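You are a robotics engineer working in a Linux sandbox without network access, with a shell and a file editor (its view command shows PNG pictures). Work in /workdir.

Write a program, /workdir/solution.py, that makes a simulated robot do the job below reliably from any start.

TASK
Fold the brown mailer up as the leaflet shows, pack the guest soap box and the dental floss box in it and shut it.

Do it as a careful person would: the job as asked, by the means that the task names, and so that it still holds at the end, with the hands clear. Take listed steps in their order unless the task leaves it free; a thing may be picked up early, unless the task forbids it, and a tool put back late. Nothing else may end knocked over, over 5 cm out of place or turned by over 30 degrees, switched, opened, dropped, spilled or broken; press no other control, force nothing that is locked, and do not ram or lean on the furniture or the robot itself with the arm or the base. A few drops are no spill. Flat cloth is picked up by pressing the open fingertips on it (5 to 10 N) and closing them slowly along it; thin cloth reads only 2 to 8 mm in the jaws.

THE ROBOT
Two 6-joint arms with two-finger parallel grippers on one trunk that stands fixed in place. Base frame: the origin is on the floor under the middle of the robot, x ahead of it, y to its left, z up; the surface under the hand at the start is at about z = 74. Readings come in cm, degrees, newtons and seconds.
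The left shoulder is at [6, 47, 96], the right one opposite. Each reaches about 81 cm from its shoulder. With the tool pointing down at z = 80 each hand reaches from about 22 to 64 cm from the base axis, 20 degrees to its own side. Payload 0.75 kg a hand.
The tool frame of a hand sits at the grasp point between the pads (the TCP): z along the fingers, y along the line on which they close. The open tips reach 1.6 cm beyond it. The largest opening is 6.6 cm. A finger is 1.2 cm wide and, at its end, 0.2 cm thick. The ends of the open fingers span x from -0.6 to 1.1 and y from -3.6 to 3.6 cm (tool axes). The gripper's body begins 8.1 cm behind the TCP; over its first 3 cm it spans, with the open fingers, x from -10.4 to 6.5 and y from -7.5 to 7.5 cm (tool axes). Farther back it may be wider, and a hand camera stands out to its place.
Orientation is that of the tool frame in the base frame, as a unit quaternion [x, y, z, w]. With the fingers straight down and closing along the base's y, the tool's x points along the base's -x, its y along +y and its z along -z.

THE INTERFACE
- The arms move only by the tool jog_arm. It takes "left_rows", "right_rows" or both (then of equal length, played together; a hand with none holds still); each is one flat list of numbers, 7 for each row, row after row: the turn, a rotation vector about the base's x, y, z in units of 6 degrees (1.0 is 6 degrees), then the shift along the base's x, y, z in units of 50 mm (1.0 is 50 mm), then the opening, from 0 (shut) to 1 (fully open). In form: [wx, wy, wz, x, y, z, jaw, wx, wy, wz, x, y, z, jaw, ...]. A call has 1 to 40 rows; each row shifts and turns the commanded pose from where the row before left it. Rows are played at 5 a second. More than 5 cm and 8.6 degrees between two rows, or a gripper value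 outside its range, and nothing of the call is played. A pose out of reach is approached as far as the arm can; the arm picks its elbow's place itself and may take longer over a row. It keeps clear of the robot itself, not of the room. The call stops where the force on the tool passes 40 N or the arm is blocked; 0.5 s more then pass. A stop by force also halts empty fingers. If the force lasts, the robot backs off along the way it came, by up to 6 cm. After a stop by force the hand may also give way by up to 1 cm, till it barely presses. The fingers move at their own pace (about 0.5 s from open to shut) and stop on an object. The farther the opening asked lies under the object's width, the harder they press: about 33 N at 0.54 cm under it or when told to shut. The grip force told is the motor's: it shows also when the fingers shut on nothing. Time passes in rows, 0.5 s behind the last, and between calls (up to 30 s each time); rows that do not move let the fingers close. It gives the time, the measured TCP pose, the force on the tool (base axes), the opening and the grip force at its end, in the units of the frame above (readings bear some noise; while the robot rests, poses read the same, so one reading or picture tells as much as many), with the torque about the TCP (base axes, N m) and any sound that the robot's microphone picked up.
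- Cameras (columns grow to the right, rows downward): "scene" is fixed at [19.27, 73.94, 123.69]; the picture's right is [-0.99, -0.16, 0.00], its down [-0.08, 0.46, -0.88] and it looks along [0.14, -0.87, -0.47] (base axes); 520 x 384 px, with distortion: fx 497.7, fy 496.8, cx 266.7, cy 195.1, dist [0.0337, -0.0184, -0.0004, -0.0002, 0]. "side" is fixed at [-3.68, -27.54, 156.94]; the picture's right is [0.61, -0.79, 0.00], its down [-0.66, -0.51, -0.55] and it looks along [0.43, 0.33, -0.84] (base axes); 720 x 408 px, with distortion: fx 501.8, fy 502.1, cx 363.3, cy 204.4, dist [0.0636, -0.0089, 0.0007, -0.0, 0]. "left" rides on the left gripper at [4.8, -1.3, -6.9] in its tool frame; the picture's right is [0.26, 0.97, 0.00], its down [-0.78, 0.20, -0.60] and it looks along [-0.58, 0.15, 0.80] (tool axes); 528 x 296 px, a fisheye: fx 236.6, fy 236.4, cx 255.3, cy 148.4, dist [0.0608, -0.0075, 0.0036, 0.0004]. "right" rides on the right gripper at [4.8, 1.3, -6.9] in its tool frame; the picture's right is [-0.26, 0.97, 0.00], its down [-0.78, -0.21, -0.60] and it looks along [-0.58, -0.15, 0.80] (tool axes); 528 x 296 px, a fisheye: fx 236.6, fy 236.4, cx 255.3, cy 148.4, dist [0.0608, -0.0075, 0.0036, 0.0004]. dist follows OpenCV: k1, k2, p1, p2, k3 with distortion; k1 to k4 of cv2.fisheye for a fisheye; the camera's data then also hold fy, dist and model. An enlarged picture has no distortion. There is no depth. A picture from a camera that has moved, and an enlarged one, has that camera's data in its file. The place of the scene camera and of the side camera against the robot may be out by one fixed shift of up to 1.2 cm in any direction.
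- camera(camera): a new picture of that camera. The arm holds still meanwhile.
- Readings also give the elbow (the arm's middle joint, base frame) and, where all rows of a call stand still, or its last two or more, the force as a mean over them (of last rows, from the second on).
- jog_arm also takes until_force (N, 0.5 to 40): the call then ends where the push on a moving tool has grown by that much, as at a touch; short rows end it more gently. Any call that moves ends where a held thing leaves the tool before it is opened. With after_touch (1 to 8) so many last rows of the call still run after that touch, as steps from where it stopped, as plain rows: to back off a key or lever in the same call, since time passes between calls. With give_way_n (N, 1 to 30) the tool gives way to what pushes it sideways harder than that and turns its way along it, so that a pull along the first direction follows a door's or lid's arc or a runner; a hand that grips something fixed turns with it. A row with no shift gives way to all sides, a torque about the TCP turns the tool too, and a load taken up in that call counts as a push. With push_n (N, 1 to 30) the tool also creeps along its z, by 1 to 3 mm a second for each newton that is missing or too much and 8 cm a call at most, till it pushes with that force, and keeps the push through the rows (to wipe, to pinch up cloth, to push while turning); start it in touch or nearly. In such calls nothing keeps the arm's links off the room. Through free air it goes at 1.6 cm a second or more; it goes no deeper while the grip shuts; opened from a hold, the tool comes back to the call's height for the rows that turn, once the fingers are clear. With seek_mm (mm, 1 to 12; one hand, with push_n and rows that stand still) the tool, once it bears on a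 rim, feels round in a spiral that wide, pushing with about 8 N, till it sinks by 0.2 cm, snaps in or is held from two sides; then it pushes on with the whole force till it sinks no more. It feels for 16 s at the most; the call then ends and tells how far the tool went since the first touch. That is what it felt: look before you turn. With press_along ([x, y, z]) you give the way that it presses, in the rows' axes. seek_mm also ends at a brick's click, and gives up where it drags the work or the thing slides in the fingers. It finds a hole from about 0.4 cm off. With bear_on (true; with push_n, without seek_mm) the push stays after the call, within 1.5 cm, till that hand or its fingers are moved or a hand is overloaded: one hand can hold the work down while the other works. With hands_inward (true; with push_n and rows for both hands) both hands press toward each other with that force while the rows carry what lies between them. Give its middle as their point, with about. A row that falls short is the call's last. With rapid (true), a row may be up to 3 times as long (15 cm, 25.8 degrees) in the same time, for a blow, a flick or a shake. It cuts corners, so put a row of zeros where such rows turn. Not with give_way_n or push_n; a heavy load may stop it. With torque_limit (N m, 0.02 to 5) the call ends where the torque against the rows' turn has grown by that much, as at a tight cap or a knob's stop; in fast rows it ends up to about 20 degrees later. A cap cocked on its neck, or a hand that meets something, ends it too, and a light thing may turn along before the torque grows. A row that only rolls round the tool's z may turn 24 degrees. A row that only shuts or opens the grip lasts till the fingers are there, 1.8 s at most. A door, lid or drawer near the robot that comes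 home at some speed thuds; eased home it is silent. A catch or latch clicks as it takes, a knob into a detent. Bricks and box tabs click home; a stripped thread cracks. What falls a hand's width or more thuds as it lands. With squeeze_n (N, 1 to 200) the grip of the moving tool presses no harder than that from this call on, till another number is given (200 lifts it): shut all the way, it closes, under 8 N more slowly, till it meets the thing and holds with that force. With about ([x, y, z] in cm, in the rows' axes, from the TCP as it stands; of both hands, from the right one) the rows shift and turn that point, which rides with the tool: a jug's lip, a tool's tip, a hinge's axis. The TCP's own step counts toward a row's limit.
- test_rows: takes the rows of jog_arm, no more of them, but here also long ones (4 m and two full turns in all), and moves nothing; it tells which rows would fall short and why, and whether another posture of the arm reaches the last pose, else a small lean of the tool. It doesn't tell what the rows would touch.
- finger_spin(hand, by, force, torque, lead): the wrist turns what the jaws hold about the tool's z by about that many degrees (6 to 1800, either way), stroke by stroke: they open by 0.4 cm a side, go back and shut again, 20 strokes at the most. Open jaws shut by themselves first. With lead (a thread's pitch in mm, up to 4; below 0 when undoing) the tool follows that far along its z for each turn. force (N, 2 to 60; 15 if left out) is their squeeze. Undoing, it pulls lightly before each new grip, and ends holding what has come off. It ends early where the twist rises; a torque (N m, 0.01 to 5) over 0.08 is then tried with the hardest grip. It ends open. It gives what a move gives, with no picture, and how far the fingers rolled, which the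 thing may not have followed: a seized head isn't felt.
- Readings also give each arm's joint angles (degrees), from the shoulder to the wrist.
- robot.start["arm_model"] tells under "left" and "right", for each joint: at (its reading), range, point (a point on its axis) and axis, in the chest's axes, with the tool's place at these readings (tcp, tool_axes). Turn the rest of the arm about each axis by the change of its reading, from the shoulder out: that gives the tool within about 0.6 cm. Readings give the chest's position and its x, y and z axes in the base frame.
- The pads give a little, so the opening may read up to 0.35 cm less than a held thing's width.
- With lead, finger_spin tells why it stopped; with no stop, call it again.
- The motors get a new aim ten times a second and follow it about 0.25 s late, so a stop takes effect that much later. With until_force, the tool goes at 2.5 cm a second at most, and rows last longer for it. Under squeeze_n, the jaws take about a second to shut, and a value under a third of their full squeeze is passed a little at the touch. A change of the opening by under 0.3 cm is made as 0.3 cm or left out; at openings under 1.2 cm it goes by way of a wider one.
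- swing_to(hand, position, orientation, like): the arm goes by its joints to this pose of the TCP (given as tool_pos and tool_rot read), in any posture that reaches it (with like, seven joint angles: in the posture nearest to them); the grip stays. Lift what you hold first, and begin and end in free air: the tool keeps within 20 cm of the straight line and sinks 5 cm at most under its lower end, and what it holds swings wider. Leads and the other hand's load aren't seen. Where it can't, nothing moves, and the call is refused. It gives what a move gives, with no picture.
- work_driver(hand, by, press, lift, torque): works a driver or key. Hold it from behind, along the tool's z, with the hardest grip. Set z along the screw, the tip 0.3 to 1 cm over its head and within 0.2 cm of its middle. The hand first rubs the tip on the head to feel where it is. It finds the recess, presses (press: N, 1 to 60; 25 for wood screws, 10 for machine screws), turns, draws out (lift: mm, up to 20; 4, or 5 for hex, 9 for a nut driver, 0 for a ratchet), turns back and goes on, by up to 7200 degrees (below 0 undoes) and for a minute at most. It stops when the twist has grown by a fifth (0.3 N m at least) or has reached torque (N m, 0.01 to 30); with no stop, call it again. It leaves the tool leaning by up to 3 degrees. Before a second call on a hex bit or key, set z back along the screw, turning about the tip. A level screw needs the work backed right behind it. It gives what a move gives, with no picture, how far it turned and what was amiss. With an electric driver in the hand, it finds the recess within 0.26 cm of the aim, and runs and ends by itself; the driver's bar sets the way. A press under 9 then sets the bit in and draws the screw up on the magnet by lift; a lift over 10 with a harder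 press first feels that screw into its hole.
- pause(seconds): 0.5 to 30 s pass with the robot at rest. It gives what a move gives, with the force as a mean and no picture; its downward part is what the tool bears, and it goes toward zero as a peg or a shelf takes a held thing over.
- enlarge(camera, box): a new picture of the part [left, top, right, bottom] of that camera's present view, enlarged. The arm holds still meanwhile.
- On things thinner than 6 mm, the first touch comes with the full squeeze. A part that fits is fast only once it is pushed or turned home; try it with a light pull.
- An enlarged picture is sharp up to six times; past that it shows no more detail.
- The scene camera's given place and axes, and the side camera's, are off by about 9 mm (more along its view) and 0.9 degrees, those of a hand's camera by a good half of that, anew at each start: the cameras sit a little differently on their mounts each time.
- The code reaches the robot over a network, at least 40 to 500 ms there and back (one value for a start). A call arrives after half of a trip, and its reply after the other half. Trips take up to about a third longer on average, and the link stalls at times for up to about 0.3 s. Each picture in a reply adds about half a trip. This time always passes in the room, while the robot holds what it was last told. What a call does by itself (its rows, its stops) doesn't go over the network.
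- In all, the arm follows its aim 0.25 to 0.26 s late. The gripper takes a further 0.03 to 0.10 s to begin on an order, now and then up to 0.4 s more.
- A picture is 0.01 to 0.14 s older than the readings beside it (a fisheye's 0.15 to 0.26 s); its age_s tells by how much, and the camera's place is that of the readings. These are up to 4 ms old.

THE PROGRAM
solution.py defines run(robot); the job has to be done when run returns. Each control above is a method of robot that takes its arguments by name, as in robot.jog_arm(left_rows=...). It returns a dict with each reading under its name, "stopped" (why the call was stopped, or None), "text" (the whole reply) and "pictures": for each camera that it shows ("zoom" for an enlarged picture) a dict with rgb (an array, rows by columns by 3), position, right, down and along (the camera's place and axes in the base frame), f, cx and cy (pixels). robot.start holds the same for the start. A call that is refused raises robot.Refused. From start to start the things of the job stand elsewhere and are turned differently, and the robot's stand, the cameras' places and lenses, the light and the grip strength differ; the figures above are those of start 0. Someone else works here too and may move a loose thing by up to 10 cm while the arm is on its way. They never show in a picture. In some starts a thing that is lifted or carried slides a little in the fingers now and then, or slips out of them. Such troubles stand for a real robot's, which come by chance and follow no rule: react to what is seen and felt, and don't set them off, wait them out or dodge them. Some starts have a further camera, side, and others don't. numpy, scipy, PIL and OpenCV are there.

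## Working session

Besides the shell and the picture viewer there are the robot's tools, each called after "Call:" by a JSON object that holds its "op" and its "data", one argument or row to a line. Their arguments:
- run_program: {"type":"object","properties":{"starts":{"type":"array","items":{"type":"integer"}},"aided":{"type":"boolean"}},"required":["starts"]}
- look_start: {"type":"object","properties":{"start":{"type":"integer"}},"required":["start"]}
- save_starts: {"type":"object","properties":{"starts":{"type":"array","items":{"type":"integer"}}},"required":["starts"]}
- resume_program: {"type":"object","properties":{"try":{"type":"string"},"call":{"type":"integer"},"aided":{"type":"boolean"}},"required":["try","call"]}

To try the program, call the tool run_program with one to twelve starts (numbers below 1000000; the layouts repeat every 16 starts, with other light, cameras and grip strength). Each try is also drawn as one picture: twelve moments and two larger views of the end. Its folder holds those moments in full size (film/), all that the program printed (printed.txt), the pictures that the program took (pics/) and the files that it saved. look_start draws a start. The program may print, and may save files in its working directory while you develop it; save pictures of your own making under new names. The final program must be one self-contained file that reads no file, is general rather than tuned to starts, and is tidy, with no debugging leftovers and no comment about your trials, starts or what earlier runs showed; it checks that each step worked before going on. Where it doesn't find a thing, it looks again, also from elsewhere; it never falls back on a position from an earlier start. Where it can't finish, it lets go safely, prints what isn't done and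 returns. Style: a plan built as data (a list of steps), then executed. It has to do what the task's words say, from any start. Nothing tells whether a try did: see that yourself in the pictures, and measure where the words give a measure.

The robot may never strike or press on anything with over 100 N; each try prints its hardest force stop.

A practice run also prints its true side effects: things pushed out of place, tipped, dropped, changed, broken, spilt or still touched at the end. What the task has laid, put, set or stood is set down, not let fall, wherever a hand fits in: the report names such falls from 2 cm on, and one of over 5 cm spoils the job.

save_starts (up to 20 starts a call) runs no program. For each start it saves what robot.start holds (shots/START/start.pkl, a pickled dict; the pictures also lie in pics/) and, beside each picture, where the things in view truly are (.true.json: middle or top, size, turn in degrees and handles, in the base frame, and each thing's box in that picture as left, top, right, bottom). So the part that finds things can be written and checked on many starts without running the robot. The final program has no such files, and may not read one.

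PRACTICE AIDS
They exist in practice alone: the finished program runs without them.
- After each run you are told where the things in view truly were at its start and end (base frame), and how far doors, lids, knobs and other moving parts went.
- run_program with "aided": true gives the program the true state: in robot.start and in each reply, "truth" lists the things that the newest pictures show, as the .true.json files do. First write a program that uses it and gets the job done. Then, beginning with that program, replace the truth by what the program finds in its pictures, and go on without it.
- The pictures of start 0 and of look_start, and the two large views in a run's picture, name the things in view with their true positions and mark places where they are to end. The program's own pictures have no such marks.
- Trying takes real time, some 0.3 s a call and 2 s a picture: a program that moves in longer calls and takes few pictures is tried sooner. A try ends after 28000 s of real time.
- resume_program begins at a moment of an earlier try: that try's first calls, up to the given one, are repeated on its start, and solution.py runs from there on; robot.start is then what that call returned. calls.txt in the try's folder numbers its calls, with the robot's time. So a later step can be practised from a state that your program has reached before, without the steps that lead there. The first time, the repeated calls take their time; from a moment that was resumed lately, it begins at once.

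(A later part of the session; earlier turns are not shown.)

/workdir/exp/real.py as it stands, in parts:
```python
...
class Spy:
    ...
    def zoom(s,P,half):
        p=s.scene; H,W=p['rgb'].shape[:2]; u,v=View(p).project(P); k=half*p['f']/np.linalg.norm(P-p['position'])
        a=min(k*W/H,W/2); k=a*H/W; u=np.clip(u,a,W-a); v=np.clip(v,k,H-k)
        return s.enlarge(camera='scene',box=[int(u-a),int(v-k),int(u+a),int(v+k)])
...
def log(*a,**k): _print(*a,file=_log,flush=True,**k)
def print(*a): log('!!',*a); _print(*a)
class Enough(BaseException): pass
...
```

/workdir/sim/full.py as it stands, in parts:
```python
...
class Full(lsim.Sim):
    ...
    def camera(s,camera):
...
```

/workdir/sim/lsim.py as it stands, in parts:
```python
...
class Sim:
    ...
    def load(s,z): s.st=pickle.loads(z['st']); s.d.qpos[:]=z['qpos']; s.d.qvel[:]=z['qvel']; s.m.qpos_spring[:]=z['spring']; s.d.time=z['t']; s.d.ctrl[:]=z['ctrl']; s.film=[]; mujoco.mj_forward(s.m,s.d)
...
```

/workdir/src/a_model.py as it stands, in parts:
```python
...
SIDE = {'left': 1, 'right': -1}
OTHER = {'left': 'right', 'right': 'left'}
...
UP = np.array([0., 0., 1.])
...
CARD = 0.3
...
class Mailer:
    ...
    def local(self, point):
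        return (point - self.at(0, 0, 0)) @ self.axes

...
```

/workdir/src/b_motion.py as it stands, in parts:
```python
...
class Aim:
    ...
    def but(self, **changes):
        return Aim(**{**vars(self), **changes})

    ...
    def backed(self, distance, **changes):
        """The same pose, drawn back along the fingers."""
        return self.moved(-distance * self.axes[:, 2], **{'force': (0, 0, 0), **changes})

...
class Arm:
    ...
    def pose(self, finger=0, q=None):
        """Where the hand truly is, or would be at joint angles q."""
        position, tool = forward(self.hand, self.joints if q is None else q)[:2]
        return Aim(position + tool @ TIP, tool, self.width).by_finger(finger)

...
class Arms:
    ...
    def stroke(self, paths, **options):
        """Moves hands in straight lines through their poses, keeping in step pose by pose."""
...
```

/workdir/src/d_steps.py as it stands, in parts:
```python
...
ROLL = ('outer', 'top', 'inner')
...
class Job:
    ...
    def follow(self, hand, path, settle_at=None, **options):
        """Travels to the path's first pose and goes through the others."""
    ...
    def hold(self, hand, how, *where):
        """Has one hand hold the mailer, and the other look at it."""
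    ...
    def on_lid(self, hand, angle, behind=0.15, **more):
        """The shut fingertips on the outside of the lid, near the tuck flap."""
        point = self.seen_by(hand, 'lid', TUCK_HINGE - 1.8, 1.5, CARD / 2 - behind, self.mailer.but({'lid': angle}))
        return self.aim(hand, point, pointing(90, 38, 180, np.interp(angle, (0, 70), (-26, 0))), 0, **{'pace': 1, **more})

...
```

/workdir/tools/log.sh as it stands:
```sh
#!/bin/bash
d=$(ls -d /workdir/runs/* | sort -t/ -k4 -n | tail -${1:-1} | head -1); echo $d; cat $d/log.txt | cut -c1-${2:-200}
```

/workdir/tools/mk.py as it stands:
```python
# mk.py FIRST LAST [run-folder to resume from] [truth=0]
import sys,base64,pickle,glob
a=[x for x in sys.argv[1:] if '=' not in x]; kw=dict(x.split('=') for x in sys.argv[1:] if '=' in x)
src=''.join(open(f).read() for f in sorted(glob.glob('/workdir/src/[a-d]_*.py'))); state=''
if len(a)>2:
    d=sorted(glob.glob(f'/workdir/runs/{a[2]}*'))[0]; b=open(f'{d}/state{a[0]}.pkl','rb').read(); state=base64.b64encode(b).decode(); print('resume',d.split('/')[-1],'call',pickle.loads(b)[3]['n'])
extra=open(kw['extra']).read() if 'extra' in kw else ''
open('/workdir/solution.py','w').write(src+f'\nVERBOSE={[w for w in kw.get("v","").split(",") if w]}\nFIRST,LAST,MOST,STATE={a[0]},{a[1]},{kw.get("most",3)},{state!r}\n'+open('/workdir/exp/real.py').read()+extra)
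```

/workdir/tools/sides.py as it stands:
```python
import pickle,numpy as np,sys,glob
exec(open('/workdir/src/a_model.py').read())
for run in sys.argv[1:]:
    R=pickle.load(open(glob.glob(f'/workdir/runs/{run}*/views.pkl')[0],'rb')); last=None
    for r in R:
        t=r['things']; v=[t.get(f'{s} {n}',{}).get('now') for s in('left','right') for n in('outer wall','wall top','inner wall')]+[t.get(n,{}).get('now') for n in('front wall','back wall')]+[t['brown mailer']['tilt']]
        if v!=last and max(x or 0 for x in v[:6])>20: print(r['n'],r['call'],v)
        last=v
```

```bash
cd /workdir && export OMP_NUM_THREADS=1; I="init=back=88,front=88,be=90,fe=90,o=(90,90),t=(90,90),i=(90,90),x=41,tuck=58,w=46"; python3 sim/dev.py 30 30 "$I" seed=3 mu_f=1.5 "con=(18,28,15,'lid back lw rw','world Rf')" | cut -c1-170 | uniq -f1 | tail -24
```

```text
21.0 back=88 lid=0 lw=120 rw=47 Lf1/lw 4(2.5 6.0 12.2) rfe/ro 2(-4.4 -8.6 5.7) rbe/ro 2(4.4 -8.6 5.7)
21.3 back=88 lid=2 lw=133 rw=47 Lf1/lw 4(2.7 5.4 12.1) rfe/ro 3(-4.4 -8.6 5.7) rbe/ro 2(5.0 -8.6 5.8)
21.6 back=88 lid=2 lw=147 rw=47 Lf1/lw 5(3.3 4.8 12.1) rfe/ro 4(-4.4 -8.6 5.7) rbe/ro 3(5.0 -8.6 5.8)
21.9 back=88 lid=1 lw=152 rw=47 Lf1/lw 4(3.4 4.0 11.9) rfe/ro 4(-4.4 -8.6 5.7) rbe/ro 3(5.1 -8.6 5.8)
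22.2 back=88 lid=1 lw=160 rw=47 Lf0/lid 4(5.7 7.7 13.0) Lf1/lw 9(3.9 3.5 11.7) rfe/ro 3(-4.6 -8.6 5.7) rbe/ro 3(4.6 -8.6 5.8)
22.5 back=87 lid=2 lw=160 rw=47 Lf0/lid 24(5.7 7.7 12.4) Lf0/lw 2(5.8 7.6 13.6) Lf1/lw 31(3.9 3.5 11.7) rfe/ro 3(-4.2 -8.6 5.7) rbe/ro 5(5.3 -8.6 5.8)
22.8 back=85 lid=4 lw=160 rw=47 Lf0/lid 24(5.9 7.7 12.3) Lf0/lw 2(6.0 7.6 13.6) Lf1/lw 31(4.1 3.5 11.7) rfe/ro 3(-5.3 -8.6 5.8) rbe/ro 3(5.3 -8.6 5.8) rbe/rt 3(3.3 -8.3 5
23.1 back=85 lid=4 lw=160 rw=47 Lf0/lid 23(6.0 7.7 12.3) Lf0/lw 2(6.0 7.6 13.6) Lf1/lw 31(4.1 3.5 11.7) rfe/ro 3(-5.3 -8.6 5.8) rbe/ro 3(5.3 -8.6 5.8) rbe/rt 4(3.3 -8.3 5
23.4 back=85 lid=4 lw=160 rw=47 Lf0/lid 23(6.0 7.7 12.3) Lf0/lw 2(6.0 7.6 13.6) Lf1/lw 30(4.1 3.5 11.7) rfe/ro 5(-4.5 -8.6 5.7) rbe/ro 3(5.3 -8.6 5.8) rbe/rt 5(3.4 -8.3 5
23.7 back=85 lid=4 lw=160 rw=47 Lf0/lid 23(6.0 7.7 12.3) Lf0/lw 2(6.0 7.6 13.6) Lf1/lw 30(4.1 3.5 11.7) rfe/ro 3(-5.3 -8.6 5.8) rbe/ro 3(5.3 -8.6 5.8) rbe/rt 5(3.4 -8.3 5
24.0 back=85 lid=4 lw=160 rw=47 Lf0/lid 17(6.0 7.7 13.6) Lf0/lw 5(6.0 7.6 13.6) Lf1/lw 30(4.1 3.5 11.7) rfe/ro 3(-5.3 -8.6 5.8) rbe/ro 3(5.3 -8.6 5.8) rbe/rt 6(3.4 -8.3 5
24.3 back=85 lid=4 lw=160 rw=47 Lf0/lid 17(6.0 7.7 13.6) Lf0/lw 5(6.0 7.6 13.6) Lf1/lw 29(4.1 3.5 11.7) rfe/ro 3(-5.3 -8.6 5.8) rbe/ro 3(5.3 -8.6 5.8) rbe/rt 6(3.4 -8.3 5
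24.6 back=85 lid=4 lw=160 rw=47 Lf0/lid 26(6.0 6.9 12.1) Lf1/lw 30(4.1 3.5 11.7) rfe/ro 4(-4.5 -8.6 5.7) rbe/ro 3(5.3 -8.6 5.8) rbe/rt 6(3.4 -8.3 5.8)
24.9 back=85 lid=4 lw=160 rw=47 Lf0/lid 26(6.0 6.9 12.1) Lf1/lw 29(4.1 3.4 11.7) rfe/ro 3(-5.3 -8.6 5.8) rbe/ro 3(5.3 -8.6 5.8) rbe/rt 6(3.4 -8.3 5.8)
25.2 back=85 lid=4 lw=160 rw=47 Lf0/lid 25(6.0 6.9 12.1) Lf1/lw 29(4.1 3.4 11.7) rfe/ro 3(-5.3 -8.6 5.8) rbe/ro 3(5.3 -8.6 5.8) rbe/rt 7(3.4 -8.3 5.8)
25.5 back=85 lid=4 lw=160 rw=47 Lf0/lid 22(6.0 6.8 13.2) Lf1/lw 30(4.1 3.4 11.7) rfe/ro 3(-5.3 -8.6 5.8) rbe/ro 3(5.3 -8.6 5.8) rbe/rt 7(3.4 -8.3 5.8)
25.8 back=85 lid=4 lw=160 rw=47 Lf0/lid 26(6.0 6.9 12.0) Lf1/lw 29(4.1 3.4 11.6) rfe/ro 3(-5.3 -8.6 5.8) rbe/ro 3(5.3 -8.6 5.8) rbe/rt 7(3.4 -8.3 5.8)
26.1 back=85 lid=4 lw=160 rw=47 Lf0/lid 22(6.0 6.8 13.2) Lf1/lw 29(4.1 3.4 11.6) rfe/ro 4(-4.4 -8.6 5.7) rbe/ro 2(5.3 -8.6 5.8) rbe/rt 7(3.4 -8.3 5.8)
26.7 back=85 lid=4 lw=160 rw=47 Lf0/lid 24(6.0 6.2 11.8) Lf1/lw 29(4.1 3.4 11.6) rfe/ro 4(-4.4 -8.6 5.7) rbe/ro 2(5.3 -8.6 5.8) rbe/rt 7(3.4 -8.3 5.8)
27.0 back=85 lid=4 lw=160 rw=47 Lf0/lid 24(6.0 6.2 11.8) Lf1/lw 29(4.1 3.4 11.6) rfe/ro 3(-5.3 -8.6 5.8) rbe/ro 3(5.3 -8.6 5.8) rbe/rt 7(3.4 -8.3 5.8)
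27.3 back=85 lid=4 lw=160 rw=47 Lf0/lid 23(6.0 6.8 13.2) Lf1/lw 29(4.1 3.4 11.6) rfe/ro 3(-5.3 -8.6 5.8) rbe/ro 2(5.3 -8.6 5.8) rbe/rt 7(3.4 -8.3 5.8)
27.6 back=85 lid=4 lw=160 rw=47 Lf0/lid 24(6.0 6.2 11.8) Lf1/lw 29(4.1 3.4 11.6) rfe/ro 4(-4.4 -8.6 5.7) rbe/ro 2(5.3 -8.6 5.8) rbe/rt 7(3.4 -8.3 5.8)
30 square the left wing t=34 M 41.0 -0.2 -2 | front=88 back=91 tuck=56 lbe=91 lfe=91 lw=90 lo=90 lt=90 li=90 rbe=90 rfe=90 rw=47 ro=90 rt=91 ri=89
     max  lw=160 |     R outer/Rf 11N@12; R top/Rf 16N@12; L wing/Lf 32N@19; Lf/lid 18N@22
```

```bash
cd /workdir && export OMP_NUM_THREADS=1 && tools/e <<'EOF'
sub(D,"TUCK_HINGE - 1.8, 1.5, CARD / 2 - behind","TUCK_HINGE - 1.8, 3, CARD / 2 - behind")
sub(D,"(0, 70), (-26, 0)","(0, 70), (-23, 0)")
sub(D,"[self.on_lid(hand, lid, 2).backed(5), self.on_lid(hand, lid, 2)]","[self.on_lid(hand, lid, 2.3).backed(5), self.on_lid(hand, lid, 2.3)]")
EOF
python3 tools/margins.py 31 33; python3 tools/mk.py 0 99 most=6; cp -r src keep/src_064
```

```text
31 lower the lid 2,-2,-4:lreach=0
```

Call:
{"op": "run_program", "data": {
  "starts": [0,3],
  "aided": true
}}

```text
start 0: the program ran to its end; ended at 1092 s after 575 calls; force stops 0; side effects: none; picture: runs/064_start0/film.png
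truly, at the start (base frame, cm): brown mailer middle [27.7, 3.2, 74.1], turned -115.0 degrees; guest soap box middle [43.0, 25.8, 74.9], turned -31.0 degrees; brown mailer inside top [28.0, 3.1, 74.3], turned -115.0 degrees; dental floss box middle [35.5, -22.6, 74.8], turned -135.0 degrees; brown mailer right lid wing middle [38.0, -12.4, 74.1], turned to 0.0 degrees (shut 90.0, open 0.0); brown mailer right back ear middle [30.3, -9.9, 74.1], turned to 0.0 degrees (shut 90.0, open 0.0); brown mailer lid middle [42.1, -3.5, 74.1], turned to -0.0 degrees (shut 90.0, open 0.0); brown mailer tuck flap middle [48.9, -6.7, 74.1], turned to -0.0 degrees (shut 90.0, open 0.0); brown mailer back wall middle [35.0, -0.2, 74.1], turned to -0.0 degrees (shut 90.0, open 0.0); brown mailer right outer wall middle [22.7, -7.4, 74.1], turned to -0.0 degrees (shut 90.0, open 0.0); brown mailer right wall top middle [21.4, -10.4, 74.1], turned to -0.0 degrees (shut 90.0, open 0.0); brown mailer right inner wall middle [20.0, -13.2, 74.1], turned to -0.0 degrees (shut 90.0, open 0.0); brown mailer left inner wall middle [35.3, 19.7, 74.1], turned to -0.0 degrees (shut 90.0, open 0.0); brown mailer left wall top middle [34.0, 16.8, 74.1], turned to -0.0 degrees (shut 90.0, open 0.0); brown mailer left lid wing middle [46.3, 5.4, 74.1], turned to 0.0 degrees (shut 90.0, open 0.0); brown mailer left outer wall middle [32.6, 13.9, 74.1], turned to -0.0 degrees (shut 90.0, open 0.0)
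truly, at the end (base frame, cm): brown mailer middle [40.9, 0.2, 74.1], turned -88.0 degrees; guest soap box middle [41.2, 2.9, 75.2], turned -178.0 degrees; brown mailer inside top [41.3, 0.3, 74.3], turned -88.0 degrees; dental floss box middle [41.7, -2.4, 75.1], turned 2.0 degrees; brown mailer right wall top middle [41.2, -8.3, 79.9], turned to 94.3 degrees (shut 90.0, open 0.0); brown mailer left wall top middle [40.6, 8.8, 79.9], turned to 94.2 degrees (shut 90.0, open 0.0); brown mailer right outer wall middle [41.2, -8.6, 77.1], turned to 89.5 degrees (shut 90.0, open 0.0); brown mailer left outer wall middle [40.6, 9.1, 77.1], turned to 89.5 degrees (shut 90.0, open 0.0); brown mailer left front ear middle [37.7, 8.6, 76.9], turned to 89.4 degrees (shut 90.0, open 0.0); brown mailer right inner wall middle [41.2, -7.9, 77.1], turned to 85.0 degrees (shut 90.0, open 0.0); brown mailer right lid wing middle [41.3, -7.1, 77.6], turned to 98.9 degrees (shut 90.0, open 0.0); brown mailer left inner wall middle [40.6, 8.4, 77.1], turned to 85.1 degrees (shut 90.0, open 0.0); brown mailer left lid wing middle [40.8, 7.7, 77.6], turned to 96.6 degrees (shut 90.0, open 0.0); brown mailer right back ear middle [44.1, -8.2, 76.9], turned to 89.5 degrees (shut 90.0, open 0.0); brown mailer left back ear middle [43.5, 8.9, 76.9], turned to 89.5 degrees (shut 90.0, open 0.0); brown mailer lid middle [41.0, 0.2, 79.7], turned to 91.5 degrees (shut 90.0, open 0.0)
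truly, parts that move: brown mailer right lid wing turns from 90 (shut) to 0 (open) degrees: 0 at the start, 0 to 167.3 on the way, 98.9 at the end; brown mailer right back ear turns from 90 (shut) to 0 (open) degrees: 0 at the start, -35.9 to 146.6 on the way, 89.5 at the end; brown mailer lid turns from 90 (shut) to 0 (open) degrees: -0 at the start, -1.4 to 91.5 on the way, 91.5 at the end; brown mailer tuck flap turns from 90 (shut) to 0 (open) degrees: -0 at the start, -0 to 116.4 on the way, 93.6 at the end; brown mailer back wall turns from 90 (shut) to 0 (open) degrees: -0 at the start, -0 to 91.1 on the way, 91 at the end; brown mailer right outer wall turns from 90 (shut) to 0 (open) degrees: -0 at the start, -0 to 90.4 on the way, 89.5 at the end; brown mailer right wall top turns from 90 (shut) to 0 (open) degrees: -0 at the start, -0 to 94.3 on the way, 94.3 at the end; brown mailer right inner wall turns from 90 (shut) to 0 (open) degrees: -0 at the start, -0 to 108.6 on the way, 85 at the end

start 3: the program ran to its end; ended at 1176 s after 616 calls; force stops 0; side effects: none; picture: runs/064_start3/film.png
truly, at the start (base frame, cm): brown mailer middle [43.6, 0.8, 74.1], turned -157.0 degrees; guest soap box middle [67.2, 34.4, 74.9], turned 73.0 degrees; brown mailer inside top [43.8, 0.5, 74.3], turned -157.0 degrees; dental floss box middle [26.8, -20.0, 74.8], turned -71.0 degrees; brown mailer right back ear middle [36.8, -10.6, 74.1], turned to 0.0 degrees (shut 90.0, open 0.0); brown mailer right wall top middle [29.8, -5.0, 74.1], turned to -0.0 degrees (shut 90.0, open 0.0); brown mailer right outer wall middle [32.8, -3.7, 74.1], turned to -0.0 degrees (shut 90.0, open 0.0); brown mailer right inner wall middle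 [26.9, -6.2, 74.1], turned to -0.0 degrees (shut 90.0, open 0.0); brown mailer right lid wing middle [40.8, -17.7, 74.1], turned to 0.0 degrees (shut 90.0, open 0.0); brown mailer back wall middle [46.8, -6.6, 74.1], turned to -0.0 degrees (shut 90.0, open 0.0); brown mailer right front ear middle [30.7, 3.9, 74.1], turned to -0.0 degrees (shut 90.0, open 0.0); brown mailer lid middle [49.8, -13.9, 74.1], turned to -0.0 degrees (shut 90.0, open 0.0); brown mailer front wall middle [40.5, 8.2, 74.1], turned to 0.0 degrees (shut 90.0, open 0.0); brown mailer left front ear middle [50.4, 12.3, 74.1], turned to -0.0 degrees (shut 90.0, open 0.0); brown mailer tuck flap middle [52.8, -20.8, 74.1], turned to -0.0 degrees (shut 90.0, open 0.0); brown mailer left back ear middle [56.6, -2.3, 74.1], turned to 0.0 degrees (shut 90.0, open 0.0)
truly, at the end (base frame, cm): brown mailer middle [42.7, 2.3, 74.1], turned -87.0 degrees; guest soap box middle [42.6, 5.1, 75.2], turned 3.0 degrees; brown mailer inside top [43.1, 2.3, 74.3], turned -87.0 degrees; dental floss box middle [43.3, -0.5, 75.1], turned 3.0 degrees; brown mailer left lid wing middle [47.5, 12.3, 85.0], turned to 0.6 degrees (shut 90.0, open 0.0); brown mailer right inner wall middle [43.3, -10.5, 78.5], turned to 64.7 degrees (shut 90.0, open 0.0); brown mailer right lid wing middle [46.3, -4.9, 85.0], turned to 99.2 degrees (shut 90.0, open 0.0); brown mailer left wall top middle [42.3, 10.8, 79.9], turned to 94.3 degrees (shut 90.0, open 0.0); brown mailer right wall top middle [43.4, -12.3, 76.1], turned to 51.4 degrees (shut 90.0, open 0.0); brown mailer left outer wall middle [42.3, 11.1, 77.1], turned to 89.5 degrees (shut 90.0, open 0.0); brown mailer left front ear middle [39.4, 10.6, 76.9], turned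 to 89.4 degrees (shut 90.0, open 0.0); brown mailer right front ear middle [40.2, -6.5, 76.9], turned to 87.5 degrees (shut 90.0, open 0.0); brown mailer left inner wall middle [42.3, 10.4, 77.1], turned to 84.9 degrees (shut 90.0, open 0.0); brown mailer right outer wall middle [43.2, -9.4, 75.0], turned to 16.1 degrees (shut 90.0, open 0.0); brown mailer left back ear middle [45.2, 10.9, 76.9], turned to 89.4 degrees (shut 90.0, open 0.0); brown mailer right back ear middle [46.1, -6.3, 76.9], turned to 83.9 degrees (shut 90.0, open 0.0)
truly, parts that move: brown mailer right back ear turns from 90 (shut) to 0 (open) degrees: 0 at the start, -33.1 to 146 on the way, 83.9 at the end; brown mailer right wall top turns from 90 (shut) to 0 (open) degrees: -0 at the start, -0 to 71.3 on the way, 51.4 at the end; brown mailer right outer wall turns from 90 (shut) to 0 (open) degrees: -0 at the start, -0 to 90 on the way, 16.1 at the end; brown mailer right inner wall turns from 90 (shut) to 0 (open) degrees: -0 at the start, -0 to 110 on the way, 64.7 at the end; brown mailer right lid wing turns from 90 (shut) to 0 (open) degrees: 0 at the start, 0 to 167 on the way, 99.2 at the end; brown mailer back wall turns from 90 (shut) to 0 (open) degrees: -0 at the start, -0 to 89.4 on the way, 89.2 at the end; brown mailer right front ear turns from 90 (shut) to 0 (open) degrees: -0 at the start, -36.1 to 148.2 on the way, 87.5 at the end; brown mailer lid turns from 90 (shut) to 0 (open) degrees: -0 at the start, -1.1 to 0.5 on the way, -0.6 at the end
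Trouble with "bend the left wing": the mailer has slipped from under the hand
Trouble with "line the mailer up": the mailer is not where it is held
Trouble with "line the mailer up": the mailer is not where it is held
Trouble with "line the mailer up": the mailer is not where it is held
```

```bash
cd /workdir && for i in 2 1; do tools/log.sh $i 170 | grep -v " aim \| err M"; done
```

```text
/workdir/runs/064_start0
   cal [ 27.43   3.13 -25.57] err [-0.27 -0.07 -0.57] share 0.78
#1 [0] find mailer t37 c41 M 27.5 3.1 -25.6 |  
#2 [1] slide guest soap box aside t56 c55 M 27.5 3.1 -25.6 |  [43. 34.] 
#3 [2] slide dental floss box aside t76 c70 M 27.5 3.1 -25.6 |  [ 27.7 -25. ] UNDONE
#4 [2] slide dental floss box aside t94 c84 M 27.5 3.1 -25.6 |  [ 29.8 -27.5] UNDONE
#5 [2] slide dental floss box aside t113 c99 M 27.5 3.1 -25.6 |  [ 35.3 -33.7] 
#6 [3] line mailer up t126 c108 M 30.0 0.6 -8.0 |  UNDONE
#7 [3] line mailer up t138 c116 M 30.8 0.1 -1.4 |  
#8 [4] lift left back ear t166 c135 M 31.0 0.4 -1.3 | lbe=16 
#9 [5] lift right back ear t197 c155 M 31.0 0.1 -1.8 | rbe=18 
#10 [6] lift back wall t237 c174 M 30.5 0.1 -0.5 | back=24 lid=5 lbe=27 rbe=26 
#11 [7] stand back wall up t273 c185 M 40.9 -0.1 -0.8 | back=86 lbe=-12 lw=4 rbe=-10 
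#12 [9] lift left front ear t314 c205 M 41.1 0.2 -0.8 | lfe=17 
#13 [10] lift right front ear t355 c225 M 41.1 0.1 -0.5 | lid=1 rfe=16 
#14 [11] lift front wall t390 c239 M 41.7 0.7 -0.9 | front=27 back=82 lfe=24 rfe=25 
#15 [12] stand front wall up t428 c250 M 40.6 0.0 -0.7 | front=86 lfe=-12 rfe=-13 
#16 [14] turn right front ear in t466 c271 M 40.8 0.0 0.1 | front=82 rfe=86 
#17 [15] turn right back ear in t491 c281 M 40.8 -0.0 0.1 | back=87 rbe=86 
#18 [16] lift right side t512 c291 M 40.8 -0.1 -0.2 | lw=1 ro=5 
#19 [17] turn left front ear in t553 c312 M 41.0 0.4 -1.5 | lfe=85 
#20 [18] turn left back ear in t578 c323 M 41.0 0.4 -1.5 | lbe=84 
#21 [19] lift left side t601 c334 M 41.0 0.4 -1.8 |  UNDONE
#22 [19] lift left side t622 c344 M 41.0 0.5 -1.3 | lo=10 lt=4 li=4 
#23 [20] raise left side t659 c363 M 40.6 0.0 -1.0 | front=86 lo=43 
   TXT call 374 heard: click
#24 [21] roll left side in t695 c379 M 40.7 -0.0 -1.4 | lfe=81 lo=91 lt=90 li=90 
#25 [22] raise right side t736 c398 M 40.5 -0.0 -0.4 | front=90 ro=44 
   TXT call 409 heard: click
#26 [23] roll right side in t772 c414 M 40.6 0.0 -0.3 | lbe=89 lfe=89 ro=89 rt=89 ri=89 
#27 [24] pack guest soap box t827 c448 M 40.8 0.0 -0.9 |  [41.2  2.6] 
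      spot none dental floss box [41.2  2.7 74.3]
#28 [25] pack dental floss box t869 c476 M 40.8 0.0 -1.1 |  [41.2 -2.5] 
#29 [26] bend tuck flap t903 c494 M 41.0 -0.1 0.2 | tuck=62 
#30 [27] bend right wing t925 c503 M 41.0 -0.1 0.5 | rw=47 
#31 [28] square right wing t949 c513 M 41.0 -0.2 0.9 | rw=95 
#32 [29] bend left wing t989 c533 M 41.1 0.1 0.1 | lw=47 
#33 [30] square left wing t1013 c542 M 41.1 0.1 -0.0 | lw=97 
#34 [31] lower lid t1040 c553 M 40.5 0.1 3.8 | back=92 lid=37 
#35 [32] tuck flap in t1070 c566 M 40.7 0.2 3.0 | lid=85 tuck=93 
#36 [33] press lid shut t1092 c575 M 40.6 0.0 1.5 | lid=120 
LEFT []
/workdir/runs/064_start3
   cal [ 44.4    0.52 -67.99] err [ 0.8  -0.28 -0.99] share 0.82
#1 [0] find mailer t40 c41 M 44.4 0.5 -67.9 |  
      spot [68.2 33.8] err [ 1.  -0.6] -2
      spot [56.9 31.2] err [ 0.9 -0.5] 0
#2 [1] slide guest soap box aside t61 c56 M 44.4 0.5 -67.9 |  [56.9 31.2] 
#3 [2] slide dental floss box aside t82 c70 M 44.4 0.5 -68.0 |  [ 35.1 -36.7] 
#4 [3] line mailer up t96 c79 M 45.5 0.7 -28.7 |  UNDONE
#5 [3] line mailer up t109 c88 M 44.1 -0.5 -5.7 |  UNDONE
#6 [3] line mailer up t121 c97 M 44.1 -0.6 -1.8 |  
#7 [4] lift left back ear t152 c117 M 44.2 -0.6 -1.3 | lbe=10 
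#8 [5] lift right back ear t185 c138 M 44.2 -0.6 -2.2 | rbe=10 
#9 [6] lift back wall t221 c154 M 43.4 -0.9 -2.6 | back=24 lid=5 lbe=26 rbe=24 ri=4 
#10 [7] stand back wall up t264 c169 M 44.0 -2.9 -0.1 | back=85 lid=1 lbe=-9 rbe=-9 
#11 [9] lift left front ear t306 c189 M 44.1 -2.7 -0.3 | lfe=14 
#12 [10] lift right front ear t348 c209 M 44.1 -3.4 -0.6 | rfe=16 
#13 [11] lift front wall t384 c224 M 44.6 -3.6 1.4 | front=27 back=81 lfe=23 li=4 rfe=22 
#14 [12] stand front wall up t423 c236 M 43.8 -3.1 -1.4 | front=86 lfe=-12 rfe=-12 
#15 [14] turn right front ear in t462 c257 M 44.1 -3.3 -0.5 | front=82 rfe=85 
#16 [15] turn right back ear in t487 c268 M 44.1 -3.3 -0.5 | rbe=86 
#17 [16] lift right side t510 c279 M 44.1 -3.4 -0.8 | back=85 UNDONE
#18 [16] lift right side t530 c287 M 44.1 -3.5 -1.1 | ro=5 
#19 [17] turn left front ear in t569 c307 M 43.9 -3.0 -1.4 | lfe=84 
#20 [18] turn left back ear in t594 c318 M 43.9 -3.0 -1.4 | lbe=87 
#21 [19] lift left side t618 c330 M 43.8 -2.9 -1.1 |  UNDONE
#22 [19] lift left side t638 c339 M 43.8 -2.8 -0.7 |  UNDONE
#23 [19] lift left side t659 c349 M 43.7 -2.9 -0.3 |  
#24 [20] raise left side t698 c369 M 43.4 -3.0 -0.5 | front=86 lbe=80 lo=42 lt=4 li=8 
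   TXT call 379 heard: click
#25 [21] roll left side in t735 c384 M 43.4 -3.2 -0.8 | lfe=79 lo=88 lt=90 li=90 
#26 [22] raise right side t778 c404 M 43.6 -3.2 -0.2 | ro=45 ri=-1 
#27 [23] roll right side in t818 c420 M 43.6 -3.2 0.6 | back=88 ro=94 rt=90 ri=90 UNDONE
#28 [23] roll right side in t848 c434 M 43.6 -3.2 0.7 |  UNDONE
#29 [23] roll right side in t880 c450 M 43.7 -2.9 1.3 | lbe=89 lfe=89 rfe=89 ro=89 
      spot [56.9 31.2] err [ 0.9 -0.5] 0
      spot [57.1 31.4] err [ 1.1 -0.3] -1
      spot [57.1 31.4] err [ 1.1 -0.3] -1
      spot [42.4 13.9] err [ 1.2 -0.3] 0
      spot [43.9  0.1] err [ 1.1 -0.3] -1
#30 [24] pack guest soap box t934 c484 M 43.6 -2.7 0.6 |  [43.9  0.1] 
#31 [25] pack dental floss box t979 c514 M 43.7 -2.6 0.5 |  [44.2 -5.4] 
#32 [26] bend tuck flap t1018 c535 M 43.8 -2.8 2.1 | tuck=60 
#33 [27] bend right wing t1041 c544 M 44.0 -2.9 2.8 | rw=48 
#34 [28] square right wing t1066 c554 M 44.0 -2.9 3.0 | lw=-4 rw=98 
!! Trouble with "bend the left wing": the mailer has slipped from under the hand
#35 [29] bend left wing t1093 c571 M 43.7 1.6 -0.5 | lid=-4 UNDONE
!! Trouble with "line the mailer up": the mailer is not where it is held
#36 [3] line mailer up t1121 c586 M 43.7 1.5 0.7 |  UNDONE
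!! Trouble with "line the mailer up": the mailer is not where it is held
#37 [3] line mailer up t1148 c601 M 43.7 1.7 2.0 |  UNDONE
!! Trouble with "line the mailer up": the mailer is not where it is held
#38 [3] line mailer up t1176 c616 M 43.6 1.8 3.0 |  UNDONE
```

```bash
cd /workdir && export OMP_NUM_THREADS=1; python3 tools/sides.py 064_start3 | tail -16 | cut -c1-200; sed -n '404,452p' runs/064_start3/calls.txt | cut -c1-110 | awk '{printf "%s | ", $0} END{print ""}' | cut -c1-2500; ls runs/064_start3/pics | awk -F_ '$1>=410 && $1<=452' | grep png | tr '\n' ' '
```

```text
29 480 [89.5, 83.9, 95.4, 89.7, 69.9, 64.9, 89.6, 88.8, 0]
29 484 [89.5, 83.9, 95.4, 51.8, 50.4, 64.9, 89.6, 88.8, 0]
30 502 [89.5, 83.9, 95.4, 51.4, 51.0, 64.9, 89.6, 88.8, 0]
30 510 [89.5, 83.9, 95.4, 43.0, 51.7, 63.9, 89.6, 88.8, 0]
30 514 [89.5, 83.9, 95.4, 40.7, 50.3, 63.9, 89.6, 88.8, 0]
31 523 [90.5, 94.2, 85.1, 40.7, 50.3, 63.9, 89.6, 88.8, 0]
31 535 [90.4, 94.3, 85.2, 40.7, 50.3, 63.9, 89.7, 88.4, 0]
32 544 [90.4, 94.3, 85.3, 46.3, 52.3, 65.6, 89.7, 88.2, 0]
33 554 [90.4, 94.3, 85.3, 46.3, 51.2, 64.7, 89.7, 89.2, 0]
34 565 [89.5, 94.3, 84.9, 5.1, 64.8, 77.1, 89.7, 89.2, 0]
34 571 [89.5, 94.3, 84.9, 15.9, 51.5, 64.8, 89.7, 89.2, 0]
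35 580 [89.5, 94.3, 84.9, 15.9, 51.5, 64.7, 90.3, 89.2, 0]
35 586 [89.5, 94.3, 84.9, 16.0, 51.4, 64.7, 90.3, 89.2, 0]
36 595 [89.5, 94.3, 84.9, 16.0, 51.4, 64.7, 90.4, 89.2, 0]
36 601 [89.5, 94.3, 84.9, 16.1, 51.4, 64.7, 90.3, 89.2, 0]
37 610 [89.5, 94.3, 84.9, 16.1, 51.4, 64.7, 90.0, 89.2, 0]
404 778.7 s camera | 405 785.5 s jog_arm | 406 787.0 s jog_arm | 407 787.9 s jog_arm | 408 796.6 s jog_arm | 409 798.3 s jog_arm | 410 801.4 s jog_arm | 411 805.1 s jog_arm | 412 807.1 s jog_arm | 413 808.0 s jog_arm | 414 808.9 s jog_arm | 415 811.4 s jog_arm | 416 813.0 s jog_arm | 417 816.3 s jog_arm | 418 817.5 s pause | 419 817.7 s camera | 420 817.9 s camera | 421 822.7 s jog_arm | 422 824.0 s jog_arm | 423 825.1 s jog_arm | 424 829.8 s jog_arm | 425 832.8 s jog_arm | 426 836.5 s jog_arm | 427 838.5 s jog_arm | 428 839.5 s jog_arm | 429 842.0 s jog_arm | 430 843.6 s jog_arm | 431 846.7 s jog_arm | 432 847.9 s pause | 433 848.0 s camera | 434 848.3 s camera | 435 853.2 s jog_arm | 436 854.5 s jog_arm | 437 855.4 s jog_arm | 438 856.3 s jog_arm | 439 861.0 s jog_arm | 440 864.1 s jog_arm | 441 867.8 s jog_arm | 442 869.8 s jog_arm | 443 870.7 s jog_arm | 444 871.6 s jog_arm | 445 874.1 s jog_arm | 446 875.7 s jog_arm | 447 879.2 s jog_arm | 448 880.4 s pause | 449 880.6 s camera | 450 880.8 s camera | 451 883.9 s jog_arm | 452 889.1 s jog_arm | 
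416_left.png 417_right.png 432_left.png 433_right.png 442_left.png 443_right.png 
```

```bash
cd /workdir && export OMP_NUM_THREADS=1; python3 tools/sides.py 064_start3 | sed -n '/^2[4-9] /p' | cut -c1-200; python3 - <<'EOF'
import pickle,cv2,numpy as np
R=pickle.load(open('runs/064_start3/views.pkl','rb'))
ims=[]
for r in R:
    if r['kind']=='track' and r['call'] in(420,450):
        ims.append(np.hstack([v[0]['rgb'] for v in r['views']]))
cv2.imwrite('view/a.png',np.vstack(ims)[...,::-1])
np.set_printoptions(precision=2,suppress=True,linewidth=200)
print([r['cal'] for r in R if r['kind']=='track'][-1])
EOF
```

```text
24 384 [89.5, 81.9, 97.3, 6.5, 0.9, 1.0, 87.9, 88.5, 0]
25 394 [89.6, 81.9, 97.3, 6.5, 0.9, 1.0, 89.2, 88.5, 0]
25 404 [89.6, 81.9, 97.3, 83.1, 1.4, 1.4, 89.5, 88.5, 0]
26 420 [89.6, 81.9, 97.3, 89.8, 69.9, 107.3, 89.7, 88.6, 0]
27 434 [89.6, 81.9, 97.3, 89.8, 69.9, 107.4, 90.0, 88.8, 0]
28 450 [89.6, 81.9, 97.3, 89.8, 69.9, 107.3, 89.7, 88.7, 0]
29 455 [89.5, 83.9, 95.4, 89.7, 69.9, 107.1, 89.7, 88.7, 0]
29 480 [89.5, 83.9, 95.4, 89.7, 69.9, 64.9, 89.6, 88.8, 0]
29 484 [89.5, 83.9, 95.4, 51.8, 50.4, 64.9, 89.6, 88.8, 0]
[-0.52 -0.14 -0.14  2.56 -2.58  2.31  0.79  0.22  0.52 -0.21  0.12 -0.32 -1.87 -0.22 -0.39  2.97  0.85 -0.77  0.32 -0.26 -0.06  0.49 -0.39 -0.04]
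```

View /workdir/view/a.png

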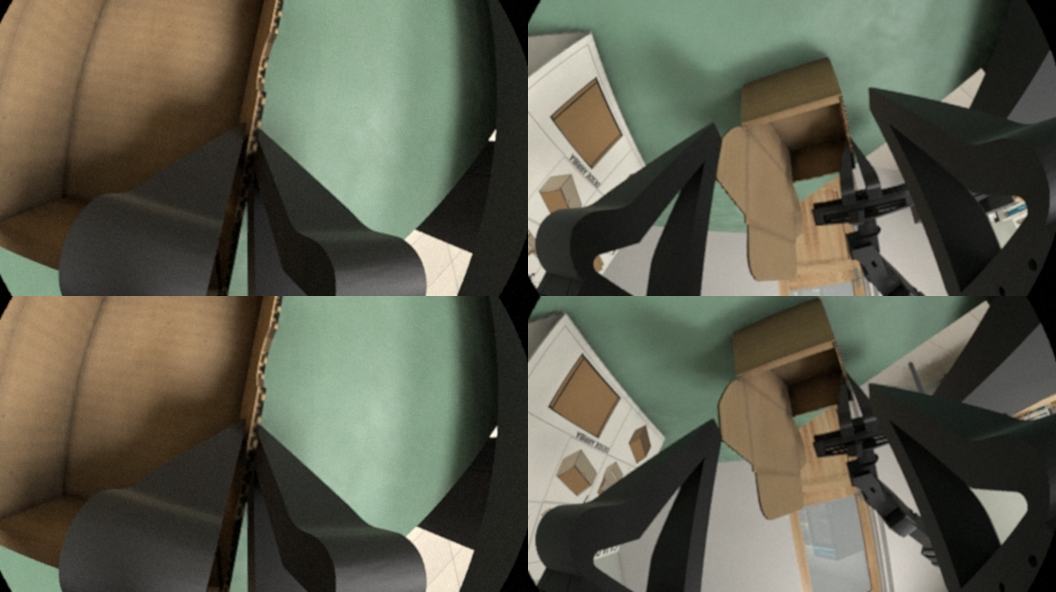

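```bash
cd /workdir && export OMP_NUM_THREADS=1; cat > exp/x_drag.py <<'EOF'

def _roll(self,hand):
    at=partial(self.over_side,hand); A=self.arms; a=A[hand]; spy=A.robot
    def rep(tag):
        r=spy.camera(camera=hand); spy.zoom(spy.true.at(0,SIDE[hand]*8.3,5),2); t=spy.true
        log(tag,'tip',self.mailer.local(a.pose().point),'F',a.force.round(),'w',a.width,'gf',r[hand+'_gripper_force'],[round(t[hand+' '+n],1) for n in ROLL],sorted(x for x in spy.fresh if hand in x)); spy.fresh=set()
    self.hold(OTHER[hand],'clamp')
    pinch=at(8.5,0.9,finger=0,rows=5)
    self.follow(hand,[at(4.5,z,opening=5.5) for z in(9,7,2)]+[pinch,pinch],1); rep('pinch')
    a.squeeze=6
    for f in(0,7,14,20,26):
        A.stroke({hand:[pinch.but(force=-f*UP,rows=4)]}); rep('f%d'%f)
    a.squeeze=200
    A.stroke({hand:[pinch.but(opening=2.4,rows=4)]}); rep('open')
    raise Enough()
Job.roll_side=_roll
EOF
python3 tools/mk.py 27 99 064_start3 extra=exp/x_drag.py
```

```text
resume 064_start3 call 420
```

Call:
{"op": "resume_program", "data": {
  "try": "064_start3",
  "call": 420,
  "aided": true
}}

```text
start 3: the program ran to its end; ended at 828 s after 7 calls; force stops 0; side effects: order box front is still touched; order box right side is still touched; order box right inner is still touched; picture: runs/065_start3/film.png
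truly, at the start (base frame, cm): brown mailer middle [43.6, 0.8, 74.1], turned -157.0 degrees; guest soap box middle [67.2, 34.4, 74.9], turned 73.0 degrees; brown mailer inside top [43.8, 0.5, 74.3], turned -157.0 degrees; dental floss box middle [26.8, -20.0, 74.8], turned -71.0 degrees; brown mailer right back ear middle [36.8, -10.6, 74.1], turned to 0.0 degrees (shut 90.0, open 0.0); brown mailer right wall top middle [29.8, -5.0, 74.1], turned to -0.0 degrees (shut 90.0, open 0.0); brown mailer right outer wall middle [32.8, -3.7, 74.1], turned to -0.0 degrees (shut 90.0, open 0.0); brown mailer right inner wall middle [26.9, -6.2, 74.1], turned to -0.0 degrees (shut 90.0, open 0.0); brown mailer right lid wing middle [40.8, -17.7, 74.1], turned to 0.0 degrees (shut 90.0, open 0.0); brown mailer back wall middle [46.8, -6.6, 74.1], turned to -0.0 degrees (shut 90.0, open 0.0); brown mailer right front ear middle [30.7, 3.9, 74.1], turned to -0.0 degrees (shut 90.0, open 0.0); brown mailer lid middle [49.8, -13.9, 74.1], turned to -0.0 degrees (shut 90.0, open 0.0); brown mailer front wall middle [40.5, 8.2, 74.1], turned to 0.0 degrees (shut 90.0, open 0.0); brown mailer left front ear middle [50.4, 12.3, 74.1], turned to -0.0 degrees (shut 90.0, open 0.0); brown mailer tuck flap middle [52.8, -20.8, 74.1], turned to -0.0 degrees (shut 90.0, open 0.0); brown mailer left back ear middle [56.6, -2.3, 74.1], turned to 0.0 degrees (shut 90.0, open 0.0)
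truly, at the end (base frame, cm): brown mailer middle [42.9, -2.4, 74.2], turned -87.0 degrees; guest soap box middle [56.0, 31.7, 74.9], turned 68.0 degrees; brown mailer inside top [43.3, -2.4, 74.3], turned -87.0 degrees; dental floss box middle [34.9, -36.5, 74.8], turned -103.0 degrees; brown mailer right outer wall middle [43.3, -11.2, 77.1], turned to 90.3 degrees (shut 90.0, open 0.0); brown mailer right inner wall middle [43.3, -10.6, 77.4], turned to 110.1 degrees (shut 90.0, open 0.0); brown mailer right front ear middle [40.4, -11.0, 76.9], turned to 89.7 degrees (shut 90.0, open 0.0); brown mailer right wall top middle [43.3, -10.9, 80.1], turned to 70.0 degrees (shut 90.0, open 0.0); brown mailer right back ear middle [46.3, -10.8, 77.0], turned to 89.7 degrees (shut 90.0, open 0.0); brown mailer front wall middle [37.8, -2.6, 77.0], turned to 89.5 degrees (shut 90.0, open 0.0); brown mailer left front ear middle [39.6, 6.0, 76.9], turned to 89.4 degrees (shut 90.0, open 0.0); brown mailer left inner wall middle [42.6, 5.7, 77.2], turned to 97.3 degrees (shut 90.0, open 0.0); brown mailer left wall top middle [42.6, 6.1, 80.0], turned to 81.9 degrees (shut 90.0, open 0.0); brown mailer left outer wall middle [42.6, 6.4, 77.1], turned to 89.6 degrees (shut 90.0, open 0.0); brown mailer left back ear middle [45.5, 6.2, 77.0], turned to 89.4 degrees (shut 90.0, open 0.0); brown mailer right lid wing middle [48.8, -12.0, 85.0], turned to 0.1 degrees (shut 90.0, open 0.0)
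truly, parts that move: brown mailer right back ear turns from 90 (shut) to 0 (open) degrees: 0 at the start, -33.1 to 146 on the way, 89.7 at the end; brown mailer right wall top turns from 90 (shut) to 0 (open) degrees: -0 at the start, -0 to 71.1 on the way, 70 at the end; brown mailer right outer wall turns from 90 (shut) to 0 (open) degrees: -0 at the start, -0 to 90.3 on the way, 90.3 at the end; brown mailer right inner wall turns from 90 (shut) to 0 (open) degrees: -0 at the start, -0 to 110.1 on the way, 110.1 at the end; brown mailer right lid wing turns from 90 (shut) to 0 (open) degrees: 0 at the start, 0 to 0.1 on the way, 0.1 at the end; brown mailer back wall turns from 90 (shut) to 0 (open) degrees: -0 at the start, -0 to 88.6 on the way, 88.6 at the end; brown mailer right front ear turns from 90 (shut) to 0 (open) degrees: -0 at the start, -36.1 to 148.2 on the way, 89.7 at the end; brown mailer lid turns from 90 (shut) to 0 (open) degrees: -0 at the start, -0.8 to 0.5 on the way, -0.5 at the end
```

```bash
cd /workdir && tools/log.sh 1 220 | grep -v " aim "
```

```text
/workdir/runs/065_start3
  File "solution.py", line 1914, in _roll
    self.follow(hand,[at(4.5,z,opening=5.5) for z in(9,7,2)]+[pinch,pinch],1); rep('pinch')
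  File "solution.py", line 1911, in rep
    log(tag,'tip',self.mailer.local(a.pose().point),'F',a.force.round(),'w',a.width,'gf',r[hand+'_gripper_force'],[round(t[hand+' '+n],1) for n in ROLL],sorted(x for x in spy.fresh if hand in x)); spy.fresh=set()
KeyError: 'right_gripper_force'
```

```bash
cd /workdir && export OMP_NUM_THREADS=1; sed -i "s/r=spy.camera(camera=hand); /r=spy.pause(seconds=0.5); spy.camera(camera=hand); /" exp/x_drag.py; python3 tools/mk.py 27 99 064_start3 extra=exp/x_drag.py
```

```text
resume 064_start3 call 420
```

Call:
{"op": "resume_program", "data": {
  "try": "064_start3",
  "call": 420,
  "aided": true
}}

```text
start 3: the program ran to its end; ended at 966 s after 89 calls; force stops 3, the hardest at 47 N; side effects: none; picture: runs/066_start3/film.png
truly, at the start (base frame, cm): brown mailer middle [43.6, 0.8, 74.1], turned -157.0 degrees; guest soap box middle [67.2, 34.4, 74.9], turned 73.0 degrees; brown mailer inside top [43.8, 0.5, 74.3], turned -157.0 degrees; dental floss box middle [26.8, -20.0, 74.8], turned -71.0 degrees; brown mailer right back ear middle [36.8, -10.6, 74.1], turned to 0.0 degrees (shut 90.0, open 0.0); brown mailer right wall top middle [29.8, -5.0, 74.1], turned to -0.0 degrees (shut 90.0, open 0.0); brown mailer right outer wall middle [32.8, -3.7, 74.1], turned to -0.0 degrees (shut 90.0, open 0.0); brown mailer right inner wall middle [26.9, -6.2, 74.1], turned to -0.0 degrees (shut 90.0, open 0.0); brown mailer right lid wing middle [40.8, -17.7, 74.1], turned to 0.0 degrees (shut 90.0, open 0.0); brown mailer back wall middle [46.8, -6.6, 74.1], turned to -0.0 degrees (shut 90.0, open 0.0); brown mailer right front ear middle [30.7, 3.9, 74.1], turned to -0.0 degrees (shut 90.0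, open 0.0); brown mailer lid middle [49.8, -13.9, 74.1], turned to -0.0 degrees (shut 90.0, open 0.0); brown mailer front wall middle [40.5, 8.2, 74.1], turned to 0.0 degrees (shut 90.0, open 0.0); brown mailer left front ear middle [50.4, 12.3, 74.1], turned to -0.0 degrees (shut 90.0, open 0.0); brown mailer tuck flap middle [52.8, -20.8, 74.1], turned to -0.0 degrees (shut 90.0, open 0.0); brown mailer left back ear middle [56.6, -2.3, 74.1], turned to 0.0 degrees (shut 90.0, open 0.0)
truly, at the end (base frame, cm): brown mailer middle [43.3, -2.9, 74.1], turned -88.0 degrees; guest soap box middle [56.0, 31.7, 74.9], turned 68.0 degrees; brown mailer inside top [43.7, -2.9, 74.3], turned -88.0 degrees; dental floss box middle [34.9, -36.5, 74.8], turned -103.0 degrees; brown mailer left lid wing middle [48.2, 7.1, 85.0], turned to 0.6 degrees (shut 90.0, open 0.0); brown mailer right lid wing middle [49.0, -12.5, 85.0], turned to 0.1 degrees (shut 90.0, open 0.0); brown mailer right inner wall middle [43.7, -13.6, 79.7], turned to 64.6 degrees (shut 90.0, open 0.0); brown mailer right wall top middle [43.8, -16.2, 78.2], turned to 51.7 degrees (shut 90.0, open 0.0); brown mailer left wall top middle [43.0, 5.6, 80.0], turned to 81.9 degrees (shut 90.0, open 0.0); brown mailer right outer wall middle [43.7, -14.0, 76.0], turned to 39.3 degrees (shut 90.0, open 0.0); brown mailer right front ear middle [40.7, -11.6, 76.9], turned to 87.5 degrees (shut 90.0, open 0.0); brown mailer left outer wall middle [42.9, 5.9, 77.1], turned to 89.6 degrees (shut 90.0, open 0.0); brown mailer left inner wall middle [43.0, 5.2, 77.2], turned to 97.3 degrees (shut 90.0, open 0.0); brown mailer left front ear middle [40.1, 5.5, 76.9], turned to 89.5 degrees (shut 90.0, open 0.0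); brown mailer right back ear middle [46.6, -11.5, 76.9], turned to 83.9 degrees (shut 90.0, open 0.0); brown mailer tuck flap middle [48.8, -2.7, 92.5], turned to 0.2 degrees (shut 90.0, open 0.0)
truly, parts that move: brown mailer right back ear turns from 90 (shut) to 0 (open) degrees: 0 at the start, 0 to 89.5 on the way, 83.9 at the end; brown mailer right wall top turns from 90 (shut) to 0 (open) degrees: -0 at the start, -0 to 71.4 on the way, 51.7 at the end; brown mailer right outer wall turns from 90 (shut) to 0 (open) degrees: -0 at the start, -0 to 90 on the way, 39.3 at the end; brown mailer right inner wall turns from 90 (shut) to 0 (open) degrees: -0 at the start, -0 to 110 on the way, 64.6 at the end; brown mailer right lid wing turns from 90 (shut) to 0 (open) degrees: 0 at the start, 0 to 0.1 on the way, 0.1 at the end; brown mailer back wall turns from 90 (shut) to 0 (open) degrees: -0 at the start, -0 to 89.2 on the way, 89.2 at the end; brown mailer right front ear turns from 90 (shut) to 0 (open) degrees: -0 at the start, -0 to 89.5 on the way, 87.5 at the end; brown mailer lid turns from 90 (shut) to 0 (open) degrees: -0 at the start, -0.5 to -0 on the way, -0.4 at the end
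Trouble with "roll the right side in": stopped in row 4 (right hand): the force on the tool passed its limit at 47 N (the readings are from after the stop); the commanded pose is now the measured one
Trouble with "roll the right side in": stopped in row 8 (right hand): the force on the tool passed its limit at 40 N (the readings are from after the stop); the commanded pose is now the measured one
Trouble with "roll the right side in": stopped in row 8 (right hand): the force on the tool passed its limit at 40 N (the readings are from after the stop); the commanded pose is now the measured one
```

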